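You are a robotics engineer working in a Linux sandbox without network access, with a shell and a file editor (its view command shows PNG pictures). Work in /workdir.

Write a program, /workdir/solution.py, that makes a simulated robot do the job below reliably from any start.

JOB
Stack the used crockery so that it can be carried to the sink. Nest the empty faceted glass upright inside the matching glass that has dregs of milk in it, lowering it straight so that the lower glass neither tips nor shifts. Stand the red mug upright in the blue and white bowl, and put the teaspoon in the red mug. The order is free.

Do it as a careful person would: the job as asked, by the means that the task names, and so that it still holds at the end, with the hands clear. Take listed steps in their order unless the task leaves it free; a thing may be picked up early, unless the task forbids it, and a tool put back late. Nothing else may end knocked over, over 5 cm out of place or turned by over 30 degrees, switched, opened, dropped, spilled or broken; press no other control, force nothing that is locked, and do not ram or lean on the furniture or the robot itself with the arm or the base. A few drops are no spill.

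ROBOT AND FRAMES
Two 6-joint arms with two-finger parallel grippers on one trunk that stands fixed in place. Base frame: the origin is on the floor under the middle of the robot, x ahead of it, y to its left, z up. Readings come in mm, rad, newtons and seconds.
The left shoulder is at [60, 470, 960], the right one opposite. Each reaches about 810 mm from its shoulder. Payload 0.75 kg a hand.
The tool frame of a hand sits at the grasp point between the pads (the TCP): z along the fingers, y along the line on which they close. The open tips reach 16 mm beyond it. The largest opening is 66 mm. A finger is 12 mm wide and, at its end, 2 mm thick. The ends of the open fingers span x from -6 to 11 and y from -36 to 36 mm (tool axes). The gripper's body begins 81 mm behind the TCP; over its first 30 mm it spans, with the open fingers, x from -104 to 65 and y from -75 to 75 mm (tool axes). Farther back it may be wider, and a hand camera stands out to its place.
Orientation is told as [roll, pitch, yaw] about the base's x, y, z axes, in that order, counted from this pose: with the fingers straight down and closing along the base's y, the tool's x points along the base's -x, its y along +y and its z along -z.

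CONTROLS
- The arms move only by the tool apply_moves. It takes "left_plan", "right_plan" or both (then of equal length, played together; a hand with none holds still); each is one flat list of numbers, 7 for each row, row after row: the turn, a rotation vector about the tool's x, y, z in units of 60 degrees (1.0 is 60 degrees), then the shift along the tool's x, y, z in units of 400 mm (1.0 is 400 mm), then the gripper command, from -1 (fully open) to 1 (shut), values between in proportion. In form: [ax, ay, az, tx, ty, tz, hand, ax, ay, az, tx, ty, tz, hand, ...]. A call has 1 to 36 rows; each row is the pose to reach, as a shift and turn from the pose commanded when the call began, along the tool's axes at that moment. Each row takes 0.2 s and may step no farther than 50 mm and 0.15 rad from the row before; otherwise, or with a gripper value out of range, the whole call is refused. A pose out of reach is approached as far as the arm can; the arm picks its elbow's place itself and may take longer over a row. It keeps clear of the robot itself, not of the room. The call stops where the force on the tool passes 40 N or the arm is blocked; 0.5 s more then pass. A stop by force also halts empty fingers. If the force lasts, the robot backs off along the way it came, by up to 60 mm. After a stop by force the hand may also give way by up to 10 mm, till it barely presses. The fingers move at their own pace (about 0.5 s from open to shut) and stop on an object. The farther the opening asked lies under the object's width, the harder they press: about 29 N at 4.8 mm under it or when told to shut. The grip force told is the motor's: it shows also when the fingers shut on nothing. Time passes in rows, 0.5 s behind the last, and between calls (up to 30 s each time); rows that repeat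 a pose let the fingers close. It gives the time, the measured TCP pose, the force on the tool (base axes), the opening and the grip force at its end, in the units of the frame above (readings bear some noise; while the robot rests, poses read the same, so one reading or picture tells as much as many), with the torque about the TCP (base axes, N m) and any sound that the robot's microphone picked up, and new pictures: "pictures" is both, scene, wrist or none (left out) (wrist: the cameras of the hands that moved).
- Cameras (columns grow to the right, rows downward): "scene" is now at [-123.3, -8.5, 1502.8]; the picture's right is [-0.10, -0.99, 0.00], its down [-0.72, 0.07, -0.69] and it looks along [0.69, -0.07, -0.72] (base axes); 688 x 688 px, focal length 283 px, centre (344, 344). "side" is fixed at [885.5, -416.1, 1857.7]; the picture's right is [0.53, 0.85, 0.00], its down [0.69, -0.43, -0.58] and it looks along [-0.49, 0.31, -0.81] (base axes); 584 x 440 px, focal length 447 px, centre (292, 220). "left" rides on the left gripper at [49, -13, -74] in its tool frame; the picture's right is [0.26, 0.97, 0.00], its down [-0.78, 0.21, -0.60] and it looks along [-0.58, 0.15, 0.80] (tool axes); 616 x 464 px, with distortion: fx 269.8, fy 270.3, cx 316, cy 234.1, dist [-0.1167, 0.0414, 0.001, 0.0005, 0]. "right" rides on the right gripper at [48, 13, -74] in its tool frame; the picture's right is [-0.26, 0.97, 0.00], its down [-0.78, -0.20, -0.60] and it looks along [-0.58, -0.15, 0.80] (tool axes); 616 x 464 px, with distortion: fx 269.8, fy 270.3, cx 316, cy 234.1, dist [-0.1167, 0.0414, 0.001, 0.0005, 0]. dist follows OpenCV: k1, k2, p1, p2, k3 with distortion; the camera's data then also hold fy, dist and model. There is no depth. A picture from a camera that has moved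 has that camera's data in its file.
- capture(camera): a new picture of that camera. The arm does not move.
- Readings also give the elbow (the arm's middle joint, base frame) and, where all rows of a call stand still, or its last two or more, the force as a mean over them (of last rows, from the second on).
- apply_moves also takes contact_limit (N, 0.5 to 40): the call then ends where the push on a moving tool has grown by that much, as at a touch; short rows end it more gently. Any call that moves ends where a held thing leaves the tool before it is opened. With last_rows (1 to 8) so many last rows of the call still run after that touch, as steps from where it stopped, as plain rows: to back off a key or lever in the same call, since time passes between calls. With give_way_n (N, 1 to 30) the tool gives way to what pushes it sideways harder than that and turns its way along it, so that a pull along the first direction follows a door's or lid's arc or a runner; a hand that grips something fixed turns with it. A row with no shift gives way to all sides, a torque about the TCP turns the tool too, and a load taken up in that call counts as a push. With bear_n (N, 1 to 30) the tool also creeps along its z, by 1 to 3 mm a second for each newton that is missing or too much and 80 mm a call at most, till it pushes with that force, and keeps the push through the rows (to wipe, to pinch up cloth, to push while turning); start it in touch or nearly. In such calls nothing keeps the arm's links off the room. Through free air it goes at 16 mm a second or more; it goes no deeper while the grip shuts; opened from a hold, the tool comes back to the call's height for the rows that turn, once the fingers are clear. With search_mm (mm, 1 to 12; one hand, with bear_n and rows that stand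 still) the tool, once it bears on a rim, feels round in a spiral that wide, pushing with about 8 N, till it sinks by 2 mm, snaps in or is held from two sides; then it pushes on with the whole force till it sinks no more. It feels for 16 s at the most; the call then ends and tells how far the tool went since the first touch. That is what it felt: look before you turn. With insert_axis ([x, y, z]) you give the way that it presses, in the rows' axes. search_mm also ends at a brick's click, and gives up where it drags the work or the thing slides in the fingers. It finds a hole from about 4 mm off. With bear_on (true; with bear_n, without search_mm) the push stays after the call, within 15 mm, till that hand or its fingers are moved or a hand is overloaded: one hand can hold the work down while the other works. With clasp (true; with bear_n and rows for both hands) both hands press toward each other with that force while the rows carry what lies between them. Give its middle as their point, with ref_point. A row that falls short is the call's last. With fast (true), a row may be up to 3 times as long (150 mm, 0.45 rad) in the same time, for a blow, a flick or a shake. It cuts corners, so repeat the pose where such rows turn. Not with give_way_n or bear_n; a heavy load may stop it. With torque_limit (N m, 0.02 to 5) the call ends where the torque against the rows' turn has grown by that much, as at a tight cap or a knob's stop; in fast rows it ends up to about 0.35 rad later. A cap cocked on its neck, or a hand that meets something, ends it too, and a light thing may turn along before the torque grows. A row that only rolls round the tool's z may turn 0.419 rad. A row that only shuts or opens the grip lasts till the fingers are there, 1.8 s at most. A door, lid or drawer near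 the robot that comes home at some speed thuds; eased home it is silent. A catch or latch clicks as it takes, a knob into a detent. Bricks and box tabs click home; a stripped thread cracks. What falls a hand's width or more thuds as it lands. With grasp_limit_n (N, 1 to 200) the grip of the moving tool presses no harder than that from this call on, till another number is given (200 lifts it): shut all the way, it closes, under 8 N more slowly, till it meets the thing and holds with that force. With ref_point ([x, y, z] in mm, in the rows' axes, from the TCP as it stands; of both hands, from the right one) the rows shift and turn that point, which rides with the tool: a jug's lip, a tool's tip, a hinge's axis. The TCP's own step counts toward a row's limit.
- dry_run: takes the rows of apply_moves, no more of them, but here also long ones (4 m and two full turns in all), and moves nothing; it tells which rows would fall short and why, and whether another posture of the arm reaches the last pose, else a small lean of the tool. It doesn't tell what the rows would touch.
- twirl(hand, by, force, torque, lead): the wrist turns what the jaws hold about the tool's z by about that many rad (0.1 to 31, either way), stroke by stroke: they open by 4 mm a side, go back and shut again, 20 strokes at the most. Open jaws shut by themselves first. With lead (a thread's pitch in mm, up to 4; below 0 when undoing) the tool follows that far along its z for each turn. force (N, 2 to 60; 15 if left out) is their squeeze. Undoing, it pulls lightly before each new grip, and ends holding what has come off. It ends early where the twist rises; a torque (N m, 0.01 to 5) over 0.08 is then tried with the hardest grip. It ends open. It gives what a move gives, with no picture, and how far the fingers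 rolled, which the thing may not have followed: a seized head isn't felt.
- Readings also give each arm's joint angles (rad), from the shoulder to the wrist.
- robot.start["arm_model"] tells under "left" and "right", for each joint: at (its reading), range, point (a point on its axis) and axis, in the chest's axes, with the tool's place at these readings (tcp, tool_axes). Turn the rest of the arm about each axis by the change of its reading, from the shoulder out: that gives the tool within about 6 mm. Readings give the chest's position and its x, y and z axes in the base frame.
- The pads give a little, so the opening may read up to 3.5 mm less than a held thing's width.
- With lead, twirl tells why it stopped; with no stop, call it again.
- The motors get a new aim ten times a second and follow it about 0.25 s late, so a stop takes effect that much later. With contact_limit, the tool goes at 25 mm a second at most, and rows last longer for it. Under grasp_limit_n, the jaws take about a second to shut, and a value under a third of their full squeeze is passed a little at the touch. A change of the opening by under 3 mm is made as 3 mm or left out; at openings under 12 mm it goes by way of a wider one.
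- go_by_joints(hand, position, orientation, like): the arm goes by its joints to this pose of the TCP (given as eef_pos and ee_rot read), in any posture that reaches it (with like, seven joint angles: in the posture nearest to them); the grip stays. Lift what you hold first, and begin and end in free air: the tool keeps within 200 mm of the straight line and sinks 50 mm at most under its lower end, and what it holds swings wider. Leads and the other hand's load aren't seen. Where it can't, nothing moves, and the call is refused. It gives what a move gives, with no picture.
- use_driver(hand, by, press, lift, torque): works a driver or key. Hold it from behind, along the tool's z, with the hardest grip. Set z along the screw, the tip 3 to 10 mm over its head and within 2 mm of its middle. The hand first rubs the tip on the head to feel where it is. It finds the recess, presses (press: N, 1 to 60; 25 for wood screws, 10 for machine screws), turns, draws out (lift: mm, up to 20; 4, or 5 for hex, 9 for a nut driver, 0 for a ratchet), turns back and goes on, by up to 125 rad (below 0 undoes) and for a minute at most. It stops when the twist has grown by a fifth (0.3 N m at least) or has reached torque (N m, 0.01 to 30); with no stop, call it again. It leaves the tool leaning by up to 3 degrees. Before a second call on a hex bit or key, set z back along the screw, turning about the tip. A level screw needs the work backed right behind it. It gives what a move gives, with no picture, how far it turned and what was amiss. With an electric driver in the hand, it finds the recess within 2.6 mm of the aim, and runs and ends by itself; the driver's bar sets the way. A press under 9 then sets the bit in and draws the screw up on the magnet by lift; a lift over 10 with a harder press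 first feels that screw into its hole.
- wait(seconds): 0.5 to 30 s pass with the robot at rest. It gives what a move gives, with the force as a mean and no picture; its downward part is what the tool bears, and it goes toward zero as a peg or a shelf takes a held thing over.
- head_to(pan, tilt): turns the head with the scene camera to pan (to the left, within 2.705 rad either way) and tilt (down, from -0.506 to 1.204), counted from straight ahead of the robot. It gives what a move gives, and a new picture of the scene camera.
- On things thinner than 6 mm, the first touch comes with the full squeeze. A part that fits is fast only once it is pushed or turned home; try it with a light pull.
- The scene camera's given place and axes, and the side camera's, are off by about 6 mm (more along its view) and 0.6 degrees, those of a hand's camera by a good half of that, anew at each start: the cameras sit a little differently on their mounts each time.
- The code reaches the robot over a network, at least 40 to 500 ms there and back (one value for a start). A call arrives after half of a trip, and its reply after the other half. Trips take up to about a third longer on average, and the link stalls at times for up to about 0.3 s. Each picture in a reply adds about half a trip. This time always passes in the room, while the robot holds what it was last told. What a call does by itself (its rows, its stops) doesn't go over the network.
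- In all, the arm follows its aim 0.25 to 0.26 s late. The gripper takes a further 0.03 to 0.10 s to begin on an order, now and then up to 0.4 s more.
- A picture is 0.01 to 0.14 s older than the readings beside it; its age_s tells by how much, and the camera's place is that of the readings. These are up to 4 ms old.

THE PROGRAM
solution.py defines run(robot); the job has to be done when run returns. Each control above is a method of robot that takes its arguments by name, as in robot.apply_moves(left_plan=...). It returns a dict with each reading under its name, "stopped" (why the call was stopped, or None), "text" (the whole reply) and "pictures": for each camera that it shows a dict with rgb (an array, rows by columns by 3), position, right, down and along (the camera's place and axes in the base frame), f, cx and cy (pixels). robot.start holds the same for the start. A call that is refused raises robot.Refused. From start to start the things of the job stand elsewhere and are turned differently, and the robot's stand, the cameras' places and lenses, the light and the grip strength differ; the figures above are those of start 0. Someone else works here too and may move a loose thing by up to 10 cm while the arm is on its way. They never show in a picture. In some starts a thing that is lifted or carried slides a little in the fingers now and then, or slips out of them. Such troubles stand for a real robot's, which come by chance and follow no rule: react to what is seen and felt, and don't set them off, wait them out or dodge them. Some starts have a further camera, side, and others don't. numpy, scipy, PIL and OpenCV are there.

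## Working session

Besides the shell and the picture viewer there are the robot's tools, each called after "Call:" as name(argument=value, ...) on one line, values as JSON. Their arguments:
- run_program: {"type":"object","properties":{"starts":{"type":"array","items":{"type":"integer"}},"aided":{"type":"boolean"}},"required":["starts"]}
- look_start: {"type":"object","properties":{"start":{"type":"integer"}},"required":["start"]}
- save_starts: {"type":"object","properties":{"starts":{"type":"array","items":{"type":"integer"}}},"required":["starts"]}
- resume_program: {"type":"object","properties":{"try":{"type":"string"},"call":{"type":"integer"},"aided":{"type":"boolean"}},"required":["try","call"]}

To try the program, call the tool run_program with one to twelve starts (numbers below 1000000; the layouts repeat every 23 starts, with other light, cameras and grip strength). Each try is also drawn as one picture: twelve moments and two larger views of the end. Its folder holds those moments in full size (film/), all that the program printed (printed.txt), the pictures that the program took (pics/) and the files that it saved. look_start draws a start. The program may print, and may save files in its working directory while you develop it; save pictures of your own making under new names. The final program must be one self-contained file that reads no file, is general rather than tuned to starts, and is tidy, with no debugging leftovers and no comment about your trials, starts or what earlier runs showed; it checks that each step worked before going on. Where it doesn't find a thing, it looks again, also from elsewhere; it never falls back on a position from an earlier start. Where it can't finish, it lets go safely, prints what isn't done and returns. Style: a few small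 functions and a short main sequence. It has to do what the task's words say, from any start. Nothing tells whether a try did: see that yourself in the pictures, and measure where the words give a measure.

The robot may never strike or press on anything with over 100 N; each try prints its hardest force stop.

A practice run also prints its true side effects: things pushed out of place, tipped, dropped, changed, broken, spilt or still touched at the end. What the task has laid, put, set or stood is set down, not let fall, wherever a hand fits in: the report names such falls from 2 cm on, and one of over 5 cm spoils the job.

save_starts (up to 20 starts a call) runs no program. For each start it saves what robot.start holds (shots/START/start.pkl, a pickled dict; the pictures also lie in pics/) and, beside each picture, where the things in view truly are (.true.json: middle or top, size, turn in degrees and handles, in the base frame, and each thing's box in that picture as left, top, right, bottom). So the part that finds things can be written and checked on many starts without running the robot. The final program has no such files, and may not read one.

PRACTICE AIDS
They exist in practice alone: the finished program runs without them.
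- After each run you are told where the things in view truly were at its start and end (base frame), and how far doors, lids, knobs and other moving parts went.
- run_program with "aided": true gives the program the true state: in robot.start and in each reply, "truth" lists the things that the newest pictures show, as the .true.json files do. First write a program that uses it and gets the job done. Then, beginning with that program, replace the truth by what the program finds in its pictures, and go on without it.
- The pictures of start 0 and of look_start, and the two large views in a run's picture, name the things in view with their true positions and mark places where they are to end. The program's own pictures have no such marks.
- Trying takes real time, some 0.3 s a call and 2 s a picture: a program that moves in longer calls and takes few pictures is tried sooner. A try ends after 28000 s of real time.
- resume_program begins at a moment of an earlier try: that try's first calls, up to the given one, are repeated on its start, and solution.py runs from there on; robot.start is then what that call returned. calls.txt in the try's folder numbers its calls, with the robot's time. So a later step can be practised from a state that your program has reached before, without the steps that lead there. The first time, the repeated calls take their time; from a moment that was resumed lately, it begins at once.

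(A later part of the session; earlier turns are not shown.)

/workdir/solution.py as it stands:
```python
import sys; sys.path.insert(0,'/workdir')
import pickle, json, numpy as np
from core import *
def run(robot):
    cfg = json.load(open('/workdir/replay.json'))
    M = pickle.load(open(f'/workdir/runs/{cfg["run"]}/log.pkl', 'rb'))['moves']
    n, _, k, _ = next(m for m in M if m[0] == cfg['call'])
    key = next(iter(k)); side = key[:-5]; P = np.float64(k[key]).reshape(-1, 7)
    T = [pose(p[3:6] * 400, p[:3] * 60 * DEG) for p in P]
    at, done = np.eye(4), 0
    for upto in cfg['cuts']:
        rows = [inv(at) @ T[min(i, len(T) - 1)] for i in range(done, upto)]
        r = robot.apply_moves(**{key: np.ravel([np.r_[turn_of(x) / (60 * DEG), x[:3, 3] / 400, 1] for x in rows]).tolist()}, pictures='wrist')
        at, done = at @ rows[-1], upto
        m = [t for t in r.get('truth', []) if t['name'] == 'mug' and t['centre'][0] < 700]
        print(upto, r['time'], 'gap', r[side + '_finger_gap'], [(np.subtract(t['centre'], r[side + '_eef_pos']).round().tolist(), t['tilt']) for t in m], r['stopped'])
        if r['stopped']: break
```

```bash
cd /workdir && ls && wc -l core.py solution.py src/*.py
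```

```text
__pycache__
ba.py
build.sh
core.py
core_new.py
core_old.py
core_prev.py
crop2.py
crops.py
dev.py
dev_lay.py
dev_replay.py
dev_resume.py
dev_solution.py
ed.py
harness.py
kin.py
lm.py
lv.py
mont.py
p1.py
p10.py
p11.py
p2.py
p3.py
p4.py
p5.py
p6.py
p7.py
p8.py
p9.py
pics
replay.json
runs
sh.sh
shots
solution.py
src
src_bak10
src_bak11
src_bak5
src_bak6
src_bak7
src_bak8
src_bak9
start0
t1.py
t10.py
t11.py
t12.py
t13.py
t14.py
t15.py
t16.py
t17.py
t18.py
t19.py
t2.py
t20.py
t21.py
t22.py
t23.py
t24.py
t25.py
t26.py
t27.py
t28.py
t29.py
t3.py
t30.py
t31.py
t32.py
t33.py
t34.py
t35.py
t36.py
t37.py
t38.py
t39.py
t4.py
t40.py
t41.py
t42.py
t43.py
t44.py
t45.py
t46.py
t47.py
t48.py
t49.py
t5.py
t50.py
t51.py
t52.py
t53.py
t54.pkl
t54.py
t55.py
t56.py
t57.pkl
t57.py
t58.py
t59.py
t6.py
t60.py
t61.py
t62.py
t63.py
t64.py
t65.py
t66.py
t67.py
t68.py
t69.py
t7.py
t70.py
t71.py
t72.py
t73.py
t8.py
t9.py
tab.py
v
vis.py
  1273 core.py
    17 solution.py
   137 src/a_geom.py
   188 src/b_view.py
   158 src/c_find.py
   226 src/d_things.py
   212 src/e_hand.py
   107 src/f_plan.py
   245 src/g_job.py
  2563 total
```

```bash
cd /workdir && cp core.py solution.py && cat src/e_hand.py
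```

```text
# ---------------------------------------------------------------- hands

WIDE_OPEN, AJAR = 66.0, 28.0
APPROACH = 28.0
CLEAR_OF_ALL = COUNTER + 160
SAG = np.array([0.0, 0.014, -0.002, 0.0, 0.003, 0.0])
SLACK = np.array([0.002, 0.015, 0.006, 0.0025, 0.0035, 0.003])


class Hand:
    """One arm. Its moves take true poses and allow for the slack that friction gives the joints."""

    def __init__(self, robot, side, edge):
        self.robot, self.side, self.reply = robot, side, robot.start
        self.aim, self.opening, self.sag = self.read, WIDE_OPEN, SAG
        self.load = self.hold = None
        self.open_pictures = [robot.start["pictures"][side]]
        self.told_mount = inv(self.read) @ View(self.open_pictures[0]).camera
        self.survey = Survey(side, self.told_mount, edge)

    @property
    def read(self):
        T = pose(self.reply[self.side + "_eef_pos"])
        T[:3, :3] = Rotation.from_euler("xyz", self.reply[self.side + "_ee_rot"]).as_matrix()
        return T @ FINGERS_DOWN

    @property
    def joints(self):
        return inverse(self.side, self.read)

    @property
    def tool(self):
        return self.survey.tool(self.joints)

    @property
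    def gap(self):
        return self.reply[self.side + "_finger_gap"]

    def room(self, T):
        """How far the tightest joint stays from the end of its working range at this pose."""
        joints = self.survey.joints(T)
        return np.minimum(joints - JOINT_LOW, JOINT_HIGH - joints).min(-1)

    def turning(self, start, end):
        """The most that any joint turns between these poses."""
        return abs(self.survey.joints(end) - self.survey.joints(start)).max(-1)

    def within_reach(self, T):
        """The pose, drawn level toward the shoulder as far as the arm's length asks for."""
        x, y, z = wrist(self.side, T).T
        excess = np.maximum(1 - np.sqrt(np.maximum(WRIST_REACH ** 2 - z * z, 0)) / np.hypot(x, y), 0)
        return poses_at(np.transpose(-excess * np.array([x, y, 0 * z]))) @ T

    def send(self, aims):
        """Command these poses in turn, and check that the arm was not stopped and kept its load."""
        path = [self.aim]
        for aim in aims:
            start, change = path[-1], difference(aim, path[-1])
            count = int(max(norm(change[:3]) / 45, norm(change[3:]) / 0.145)) + 1
            path += [nudged(start, change * (i + 1) / count) for i in range(count)]
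        for first in range(1, len(path), 36):
            rows = inv(self.aim) @ np.array(path[first:first + 36])
            plan = [np.r_[turn_of(row) / (60 * DEG), row[:3, 3] / 400, 1 - 2 * self.opening / WIDE_OPEN]
                    for row in rows]
            try:
                self.reply = self.robot.apply_moves(**{self.side + "_plan": np.ravel(plan).tolist()})
            except self.robot.Refused as refusal:
                raise Trouble(f"the {self.side} arm refuses a move: {refusal}") from None
            self.aim = self.read if self.reply["stopped"] else self.aim @ rows[-1]
            if self.load and not self.load.gaps[0] < self.gap < self.load.gaps[1]:
                lost, self.load, self.sag = self.load, None, SAG
                lost.pose = pose((*(self.tool @ self.hold)[:2, 3], COUNTER + lost.height))
                raise Trouble(f"the {lost.name} is not between the fingers")
            if self.reply["stopped"]:
                raise Trouble(f"the {self.side} arm {self.reply['stopped']}")

    def trailing(self, lag, start, end):
        """How far the joints trail their aim after going from start to end, given how far they did before."""
        weight = np.array([0, 0.03 * end[1], 0, 0, 0, 0])
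        return np.clip(lag - 20 * (end - start), self.sag - SLACK, self.sag + SLACK + weight)

    def follow(self, path):
        """Go through these true poses, aiming each joint ahead by as much as it will trail."""
        start = last = self.joints
        lag, aims = last - inverse(self.side, self.aim), []
        for joints in np.minimum([self.survey.joints(T) for T in path], JOINT_HIGH + 0.06):
            lag = self.trailing(lag, last, joints)
            aims += [forward(self.side, q - lag) for q in ([joints] if aims else [last, joints])]
            last = joints
        self.send(aims + aims[-1:])
        self.sag = self.sag + 0.7 * (abs(last - start) > 0.002) * np.clip(self.joints - last, -0.02, 0.02)

    def lowest(self, T):
        """The height of the lowest point of the load, or else of the fingertips, at this pose."""
        points = carry(self.hold, self.load.outline()) if self.load else [(0, 0, 16)]
        return carry(T, points)[:, 2].min()

    def at_height(self, T, floor):
        return self.within_reach(raised(T, floor - self.lowest(T)))

    def lifted(self, T, floor):
        return self.at_height(T, max(floor, self.lowest(T)))

    def arc(self, target):
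        """The tool poses from here to the target if all joints turn evenly."""
        start, end = self.joints, self.survey.joints(target)
        count = int(max(abs(end - start).sum() / 0.14, norm((target - self.tool)[:3, 3]) / 25)) + 1
        return [self.survey.tool(joints) for joints in np.linspace(start, end, count + 1)]

    def route(self, target):
        """That arc, bent so that the load goes straight and leans no more than at its ends."""
        arc = self.arc(target)
        for T, between in zip(arc, np.linspace(arc[0], target, len(arc))):
            T = pose(turn=np.cross(T[:3, :3] @ between[2, :3], UP)) @ T
            yield pose(((between - T) @ self.hold)[:3, 3]) @ T

    def swing(self, target):
        """Move along the arc to a pose, but never lower than at the lower end."""
        target = self.within_reach(target)
        floor = min(self.lowest(self.tool), self.lowest(target))
        self.follow([self.lifted(T, floor) for T in self.arc(target)[1:]])

    def slide(self, target, step=12.0):
        """Move in a straight line, by so many mm a row."""
        start = self.tool
        change = difference(target, start)
        count = int(max(norm(change[:3]) / step, norm(change[3:]) / 0.05)) + 1
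        self.follow([nudged(start, change * (i + 1) / count) for i in range(count)])

    def settle(self, target):
        """Slide to a pose in free air, and correct what is left over."""
        for _ in range(3):
            self.slide(target)
            if norm(difference(target, self.tool) * (1, 1, 0.5, 80, 80, 40)) < 1.3:
                break

    def lower(self, target):
        """Go straight down toward a pose in ever shorter moves till the hand is borne and stays
        behind, and stop pressing; gives the height over that pose at which it ends."""
        def joints_at(height):
            return self.survey.joints(raised(target, height))

        def aim_at(*heights):
            self.send([forward(self.side, joints_at(height) - lag) for height in heights])
            return (self.tool - target)[2, 3]

        self.slide(raised(self.tool, -6), 3)
        lag, pressed = self.joints - inverse(self.side, self.aim), -6
        height = left = (self.tool - target)[2, 3]
        while left > 1.5 and pressed < (4 if self.load and left < 25 else 7):
            step = np.clip(left / 4.5, 3, 8)
            lag = self.trailing(lag, joints_at(height), joints_at(height - step))
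            height -= step
            sunk = left - (left := aim_at(height + step / 2, height, height))
            pressed = 0 if sunk > step / 2 else pressed + step - sunk
        return aim_at(height + pressed) if pressed > 2 else left

    def grip(self, opening):
        self.opening = opening
        self.send([self.aim] * 3)

    def let_go(self):
        self.load, self.sag = None, SAG
        self.grip(AJAR)

    def look(self):
        """Take a picture: empty, the hand learns from it where it is, else how it holds its load."""
        picture = self.robot.capture(camera=self.side)["pictures"][self.side]
        if self.opening == WIDE_OPEN and len(self.open_pictures) < 4:
            self.open_pictures.append(picture)
            self.survey.mount = calibrate_mount(self.open_pictures, self.told_mount)
        view = hand_view(picture, self.tool, self.survey.mount, self.gap)
        if self.load is None:
            self.survey.add(view, self.joints)
            return view
        if (hold := self.load.measure_held(view, self.tool, self.hold, self.gap)) is None:
            raise Trouble(f"the {self.load.name} does not show in the hand")
        self.hold = hold
        if self.load.opaque:
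            view.hide(carry(self.tool @ hold, self.load.outline()))
        return view

    def lookout(self, point, distance, spin=0.0, toward=None):
        """The steepest pose within easy reach from which the fingers point at this point; given a
        heading, one that slants toward that, if the arm can take it."""
        def easiest(bearing, least_tilt):
            return max((pose(point) @ turn_z(bearing) @ FINGERS_DOWN @ turn_y(-tilt * DEG) @ turn_z(spin)
                        @ pose(-UP * distance) for tilt in range(least_tilt, 56, 5)),
                       key=lambda T: min(self.room(T), 0.15))

        if toward is None or self.room(best := easiest(toward, 35)) < -0.15:
            best = easiest(heading(point - shoulder(self.side)), 0)
        return self.lifted(best, CLEAR_OF_ALL)

    def park(self):
        home = pose(shoulder(self.side) + (230, 0, 210)) @ FINGERS_DOWN
        if norm(difference(home, self.tool) * (1, 1, 1, 200, 200, 200)) > 50:
            self.swing(home)

    def calibrate(self):
        """Look at the counter from several poses till the pictures fit together."""
        for ahead, aside, distance, spin in ((90, 90, 230, 0), (120, 110, 190, 0.3), (130, 90, 190, -0.6),
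                                             (150, 150, 200, 0), (160, 200, 180, 0.5), (120, 180, 220, 0)):
            y = shoulder(self.side)[1]
            self.swing(self.lookout(np.array([self.survey.edge + ahead, y - np.sign(y) * aside, COUNTER]),
                                    distance, spin))
            self.look()
            if len(self.survey.matches) > 1:
                return True
        raise Trouble(f"the {self.side} camera cannot make out the counter")
```

```bash
cd /workdir; cat src/g_job.py; cat src/f_plan.py
```

```text
# ---------------------------------------------------------------- the job

class Kitchen:
    """The hands, and what is known of the counter and the things on it."""

    def __init__(self, robot, things):
        self.robot, self.things, self.tried = robot, things, {thing: [] for thing in things}
        self.edge = find_edge(View(robot.head_to(pan=0.0, tilt=0.8)["pictures"]["scene"]))
        self.hands = [Hand(robot, side, self.edge) for side in ("left", "right")]

    def others(self, thing):
        return [other for other in self.things if other is not thing and other.pose is not None]

    def hand_near(self, point, liked=None):
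        """The hand to look at a point with; the other one gets out of its way."""
        nearest = min(self.hands, key=lambda hand: norm(point - shoulder(hand.side)))
        hand = liked if liked and norm(point - shoulder(liked.side)) < 700 else nearest
        self.make_way_for(hand)
        return hand

    def make_way_for(self, hand):
        for other in self.hands:
            if other is not hand:
                other.park()

    def overview(self):
        """The head camera's view, with the empty hands out of its way."""
        self.make_way_for(next((hand for hand in self.hands if hand.load), None))
        return View(self.robot.capture(camera="scene")["pictures"]["scene"])

    def spot(self, view, thing):
        """Poses along the counter at which this view may show a thing, the likeliest first."""
        for other in self.others(thing) if isinstance(thing, Spoon) else ():
            view.hide(carry(other.pose, other.outline() * 1.2))
        middle = np.array([self.edge + thing.strip / 2, 0, COUNTER + thing.height])
        return thing.candidates(view, middle, (thing.strip / 2, 600))[:3]

    def get_bearings(self):
        """Spot all things roughly, and have each hand learn its true geometry."""
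        view = self.overview()
        for thing in self.things:
            thing.pose = next(iter(self.spot(view, thing)), None)
        return all(hand.calibrate() for hand in self.hands)

    def guesses(self, thing):
        """Points round which to look for a thing: its last place, then ever less likely ones."""
        if thing.pose is not None:
            yield thing.pose[:3, 3]
        yield from (T[:3, 3] for T in self.spot(self.overview(), thing))
        for ahead, y in itertools.product(range(70, thing.strip - 80, 140), range(-500, 501, 200)):
            yield np.array([self.edge + ahead, y, COUNTER + thing.height])

    def free_places(self, thing):
        """Poses in which a thing could stand on the counter, well clear of the others."""
        points = level_grid((self.edge + 130, 0), (80, 400), COUNTER + thing.height, 40)
        places = (poses_at(points.reshape(-1, 1, 3)) @ turns(30)).reshape(-1, 4, 4)
        outlines = np.array([carry(T, thing.outline()) for T in places])
        on_strip = (abs(outlines[..., 0] - self.edge - 130) < 105).all(1)
        return places[on_strip & (clearance(outlines, self.others(thing)).min(1) > 30)]


def refind(view, thing, doubt=STANDING):
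    """Whether the view shows a thing close to where it was, and if so, take its exact pose."""
    if (found := thing.measure(view, thing.pose, doubt)) is not None:
        thing.pose = found
    return found is not None


def locate(kitchen, thing, liked):
    """Find a thing with an empty hand's camera and measure it from close by; gives that hand and its view."""
    for guess, spin in zip(kitchen.guesses(thing), itertools.cycle((0, 0.7, 0, -0.7))):
        hand = kitchen.hand_near(guess, liked)
        hand.swing(hand.lookout(guess, 200, spin))
        wide = hand.look()
        for near in thing.candidates(wide, guess, 130)[:3]:
            near = thing.measure(wide, near)
            if near is None or near[0, 3] > kitchen.edge + thing.strip or not thing.looks_right(wide, near):
                continue
            hand.swing(hand.lookout(near[:3, 3], 130, 1.2 if hand.side == "right" else -1.2))
            close = hand.look()
            if (found := thing.measure(close, near)) is not None:
                thing.pose = thing.turned([wide, close], found)
                return hand, close
    if isinstance(thing, Vessel) and thing.pose is not None:
        return locate_toppled(kitchen, thing, liked)
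    raise Trouble(f"the {thing.name} is nowhere to be seen")


def locate_toppled(kitchen, vessel, liked):
    """The same for a vessel that may have toppled near its last place, which is looked at from all sides."""
    point = np.r_[vessel.pose[:2, 3], COUNTER]
    hands = sorted(kitchen.hands, key=lambda hand: hand is not liked)
    for liked, bearing in itertools.product(hands, (0, 1.3, -1.3, np.pi)):
        hand = kitchen.hand_near(point, liked)
        hand.swing(hand.lookout(point, 220, toward=heading(point - shoulder(hand.side)) + bearing))
        wide = hand.look()
        for near in vessel.askew_candidates(wide, point)[:3]:
            near = vessel.measure(wide, near)
            if near is None or clearance(near[:3, 3], kitchen.others(vessel)) < 5:
                continue
            hand.swing(hand.lookout(near[:3, 3] - UP * 20, 160, toward=heading(-near[:, 2])))
            close = hand.look()
            if (found := vessel.measure(close, near)) is not None:
                vessel.pose = vessel.turned([wide, close], found)
                return hand, close
    raise Trouble(f"the {vessel.name} is nowhere to be seen")


def come_down_on(hand, thing, grasp):
    """Bring the fingers down round a thing while watching it; gives how far they stay short of the grasp."""
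    for move, height in ((hand.swing, 95), (hand.slide, 50)):
        move(hand.within_reach(raised(thing.pose @ grasp, height)))
        if not refind(hand.look(), thing, CLOSE_BY):
            raise Trouble(f"the {thing.name} is no longer where it was")
    hand.grip(AJAR)
    hand.settle(raised(thing.pose @ grasp, APPROACH))
    return hand.lower(raised(thing.pose @ grasp, -thing.sink)) - thing.sink


def reach_into(hand, vessel, grasp):
    """The same for a toppled vessel, to whose rim the fingers come from before its mouth."""
    before = before_mouth(vessel.pose) @ grasp
    hand.swing(hand.lifted(before, CLEAR_OF_ALL))
    hand.grip(AJAR)
    hand.settle(before)
    hand.settle(vessel.pose @ grasp)
    return (inv(vessel.pose) @ hand.tool - grasp)[2, 3]


def pick_up(hand, thing, grasp):
    """Take a thing, and see that it comes along."""
    short = (reach_into if is_askew(thing.pose) else come_down_on)(hand, thing, grasp)
    if short > 8:
        raise Trouble(f"the fingers do not get round the {thing.name}")
    hand.grip(0)
    hand.load, hand.hold = thing, inv(raised(grasp, short))
    hand.slide(raised(hand.tool, 15), 3)
    hand.look()


def carry_to(kitchen, hand, goal):
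    hand.follow(way_to(hand, goal, kitchen.others(hand.load))[1:])


def hover(kitchen, hand, goals):
    """Bring the load over the easiest of these goals, anew if it slides in the fingers on the way;
    gives that goal and the view from there."""
    for _ in range(3):
        hold, goal = hand.hold, best_goal(hand, goals, kitchen.others(hand.load))
        carry_to(kitchen, hand, goal)
        view = hand.look()
        if norm(turn_of(hand.hold @ inv(hold))) < 3 * DEG:
            return goal, view
    raise Trouble(f"the {hand.load.name} keeps sliding in the fingers")


def set_down(kitchen, hand, goal, leeway):
    """Lower the load straight till it is borne, let go if that is at about the goal, and withdraw."""
    thing, target = hand.load, goal @ inv(hand.hold)
    hand.settle(hand.within_reach(raised(target, hover_height(thing, goal, kitchen.others(thing)))))
    if hand.lower(raised(target, -thing.depth)) - thing.depth > leeway:
        raise Trouble(f"the {thing.name} does not come to rest where it should")
    thing.pose = goal
    withdraw(hand)


def withdraw(hand):
    hand.let_go()
    hand.slide(raised(hand.tool, 25), 5)
    hand.slide(hand.lifted(hand.tool, CLEAR_OF_ALL))
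    hand.grip(WIDE_OPEN)


def put(kitchen, thing, target):
    """Put a thing into its target, or at least nearer to it; tells whether it is in."""
    recover(kitchen)
    saw_target, view = locate(kitchen, target, None)
    if is_askew(target.pose):
        raise Trouble(f"the {target.name} does not stand upright")
    if thing.is_in(view, target):
        return True
    saw_thing, _ = locate(kitchen, thing, saw_target)
    hand, grasp, stopovers = plan(kitchen, thing, target)
    if hand is not saw_target and stopovers is None:
        _, view = locate(kitchen, target, hand)
    if hand is not saw_thing:
        locate(kitchen, thing, hand)
    kitchen.make_way_for(hand)
    kitchen.tried[thing].append(grasp)
    pick_up(hand, thing, grasp)
    if stopovers is not None:
        set_down(kitchen, hand, hover(kitchen, hand, stopovers)[0], thing.leeway)
        return False
    refind(view, target)  # The hand has since learnt better from where it took that view.
    seat, view = hover(kitchen, hand, thing.seats(target))
    if target.has_moved(view):
        raise Trouble(f"the {target.name} is no longer where it was")
    set_down(kitchen, hand, seat, thing.leeway)
    hand.swing(hand.lookout(target.pose[:3, 3], 160))
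    refind(view := hand.look(), target)
    return thing.is_in(view, target)


def recover(kitchen):
    """After trouble, put back what is still held and bring the hands clear."""
    for hand in kitchen.hands:
        if thing := hand.load:
            carry_to(kitchen, hand, thing.pose)
            set_down(kitchen, hand, thing.pose, 35)
        if hand.opening < WIDE_OPEN or hand.lowest(hand.tool) < CLEAR_OF_ALL - 10:
            withdraw(hand)


def step_back(kitchen):
    recover(kitchen)
    kitchen.make_way_for(None)
    return True


def persist(tries, step, *arguments):
    """Repeat a step till it tells that it worked; tells whether it did."""
    for _ in range(tries):
        try:
            if step(*arguments):
                return True
        except (Trouble, ValueError) as trouble:  # A fit to a useless picture raises the latter.
            print(f"Trouble: {trouble}.")
    return False


def run(robot):
    glass = Vessel("empty glass", (GLASS_RIM, GLASS_LEDGE, GLASS_FLOOR), (90, 117), pinch=21, depth=-3, lying=78)
    milk_glass = Vessel("glass with milk", (GLASS_RIM, GLASS_LEDGE), (90,), milk=True)
    mug = Vessel("red mug", (MUG_RIM, MUG_FLOOR), (95, 109), tint=RED, handle=True, pinch=27, depth=14)
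    bowl = Vessel("bowl", (BOWL_RIM,), (68,), tint=BLUE)
    spoon = Spoon()
    kitchen = Kitchen(robot, [bowl, mug, milk_glass, glass, spoon])
    persist(2, kitchen.get_bearings)
    for thing, target in ((glass, milk_glass), (mug, bowl), (spoon, mug)):
        if not persist(7, put, kitchen, thing, target):
            print(f"Not done: the {thing.name} is not in the {target.name}.")
    if not persist(3, step_back, kitchen):
        print("Not done: the hands are not clear.")


# ---------------------------------------------------------------- planning

HAND_BALLS = np.array([(3.5, side * y, z, radius) for side in (1, -1) for y, z, radius in
                       ((20, -10, 10), (25, -30, 17), (29, -50, 24), (55, -85, 28))]
                      + [(0, 0, -85, 28), (49, 0, -80, 22), (-50, 0, -110, 35), (-85, 0, -112, 33),
                         (0, 0, -150, 45), (0, 0, -200, 45)])
TOO_TIGHT = 10.0  # The cost of a pose that is taken only where there is no other way.


def offsets(points, things):
    """How far each point lies beside and above each of the upright posts that enclose the things."""
    apart = points[..., None, :] - np.concatenate([carry(thing.pose, thing.posts[:, :3]) for thing in things])
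    radii = np.concatenate([thing.posts[:, 3] for thing in things])
    return np.hypot(apart[..., 0], apart[..., 1]) - radii, apart[..., 2]


def clearance(points, things):
    """How far each point is from the nearest of the things."""
    return np.hypot(*np.maximum(offsets(points, things), 0)).min(-1)


def headroom(balls, T, things, margin, spare=0):
    """How far balls that ride on a pose have to rise to pass over the counter, and with so much to
    spare over all things within a margin."""
    points, radii = carry(T, balls[:, :3]), balls[:, 3:]
    aside, above = offsets(points, things)
    return (radii - np.where(aside < radii + margin, above - spare, points[:, 2:] - COUNTER)).max()


def as_balls(points):
    return np.c_[points, np.zeros(len(points))]


def before_mouth(T):
    """The pose of a toppled vessel moved toward its mouth: the fingers cannot come down on it as it is."""
    return T @ pose(UP * APPROACH) if is_askew(T) else T


def hover_height(thing, goal, others):
    """From how far over a goal a thing has to come down straight."""
    return 14 + headroom(as_balls(thing.outline()), goal, others, 10)


def pose_costs(hand, poses, others, rise=0):
    """How awkward it is for the hand to come down by this rise to each pose; infinite if it cannot."""
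    room = np.min([hand.room(poses), hand.room(raised(poses, max(rise, APPROACH))),
                   hand.room(hand.within_reach(raised(poses, 110))) + 0.1], 0)
    balls = HAND_BALLS[:, :3] @ poses[:, :3, :3].swapaxes(1, 2) + poses[:, None, :3, 3]
    gap = (np.minimum(clearance(balls, others), balls[..., 2] - COUNTER + 5) - HAND_BALLS[:, 3]).min(1)
    cost = np.interp(room, (-0.12, 0.1, 0.3), (5, 0.8, 0)) + np.maximum(20 - gap, 0) / 10
    return np.where((room < -0.12) | (gap < 0), np.inf, cost + TOO_TIGHT * ((room < 0.03) | (gap < 4)))


def way_to(hand, goal, others):
    """The tool poses that bring the load over a goal: low over the counter till something stands near
    its way, and from there so high that it passes even if it slides down in the fingers."""
    balls = np.r_[HAND_BALLS, as_balls(carry(hand.hold, hand.load.outline()))]
    path, floor = [hand.tool], hand.lowest(hand.tool)
    for T in hand.route(goal @ inv(hand.hold)):
        reached = hand.at_height(T, floor)
        margin = min(12 + 0.3 * norm(((reached - path[0]) @ hand.hold)[:2, 3]), 50)
        needed = 22 + floor + headroom(balls, reached, others, margin, spare=20)
        while floor < needed - 2:
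            floor = min(floor + 25, needed)
            path.append(hand.at_height(path[-1], floor))
        path.append(hand.at_height(T, floor))


def best_goal(hand, goals, others):
    """The pose among these to which the hand brings its load most easily, with no joint turning over."""
    tools = goals @ inv(hand.hold)
    costs = pose_costs(hand, tools, others, hover_height(hand.load, goals[0], others))
    costs += 0.2 * hand.turning(hand.tool, tools)
    for goal in goals[np.argsort(costs)[:np.isfinite(costs).sum()]]:
        way = way_to(hand, goal, others)
        if hand.turning(way[:-1], way[1:]).max() < 1.5:
            return goal
    raise Trouble(f"the {hand.side} hand cannot bring the {hand.load.name} where it is to go")


def plan(kitchen, thing, target):
    """The hand and grasp for a thing, and if it has to be taken anew on its way, the stopovers for that.
    A grasp counts for less each time it is tried, and a flat one holds only for a short way."""
    others, seats = kitchen.others(thing), thing.seats(target)
    ways = [(hand, grasp, cost) for hand in kitchen.hands for cost, grasp in thing.grasps(hand.side)]
    attitudes = np.array([[grasp[:3, :3]] for _, grasp, _ in ways])
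    tries = sum(norm(attitudes - old[:3, :3], axis=(2, 3)) < 0.45 for old in kitchen.tried[thing])
    flat = attitudes[..., 2, 2] > -np.cos(46 * DEG)

    def costs(poses, rise=0):
        return np.array([cost / 2 + pose_costs(hand, poses @ grasp, others, rise) for hand, grasp, cost in ways])

    take = costs(np.array([thing.pose, before_mouth(thing.pose)])).max(1, keepdims=True) + tries ** 2
    leave = costs(seats, hover_height(thing, seats[0], others)).min(1, keepdims=True) + TOO_TIGHT * flat
    if (direct := take + leave).min() >= TOO_TIGHT and len(places := kitchen.free_places(thing)):
        stop, distance = costs(places), norm((places - thing.pose)[:, :2, 3], axis=1)
        turning = np.array([hand.turning(thing.pose @ grasp, places @ grasp) for hand, grasp, _ in ways])
        relayed = take + stop + (distance + 40 * turning) / np.where(flat, 50, 200) + (stop + leave).min(0)
        if relayed.min() < direct.min():
            best = relayed.min(1).argmin()
            return *ways[best][:2], places[relayed[best] < relayed.min() + 0.5]
    if direct.min() == np.inf:
        raise Trouble(f"no hand can take the {thing.name} where it stands")
    return *ways[direct.argmin()][:2], None
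```

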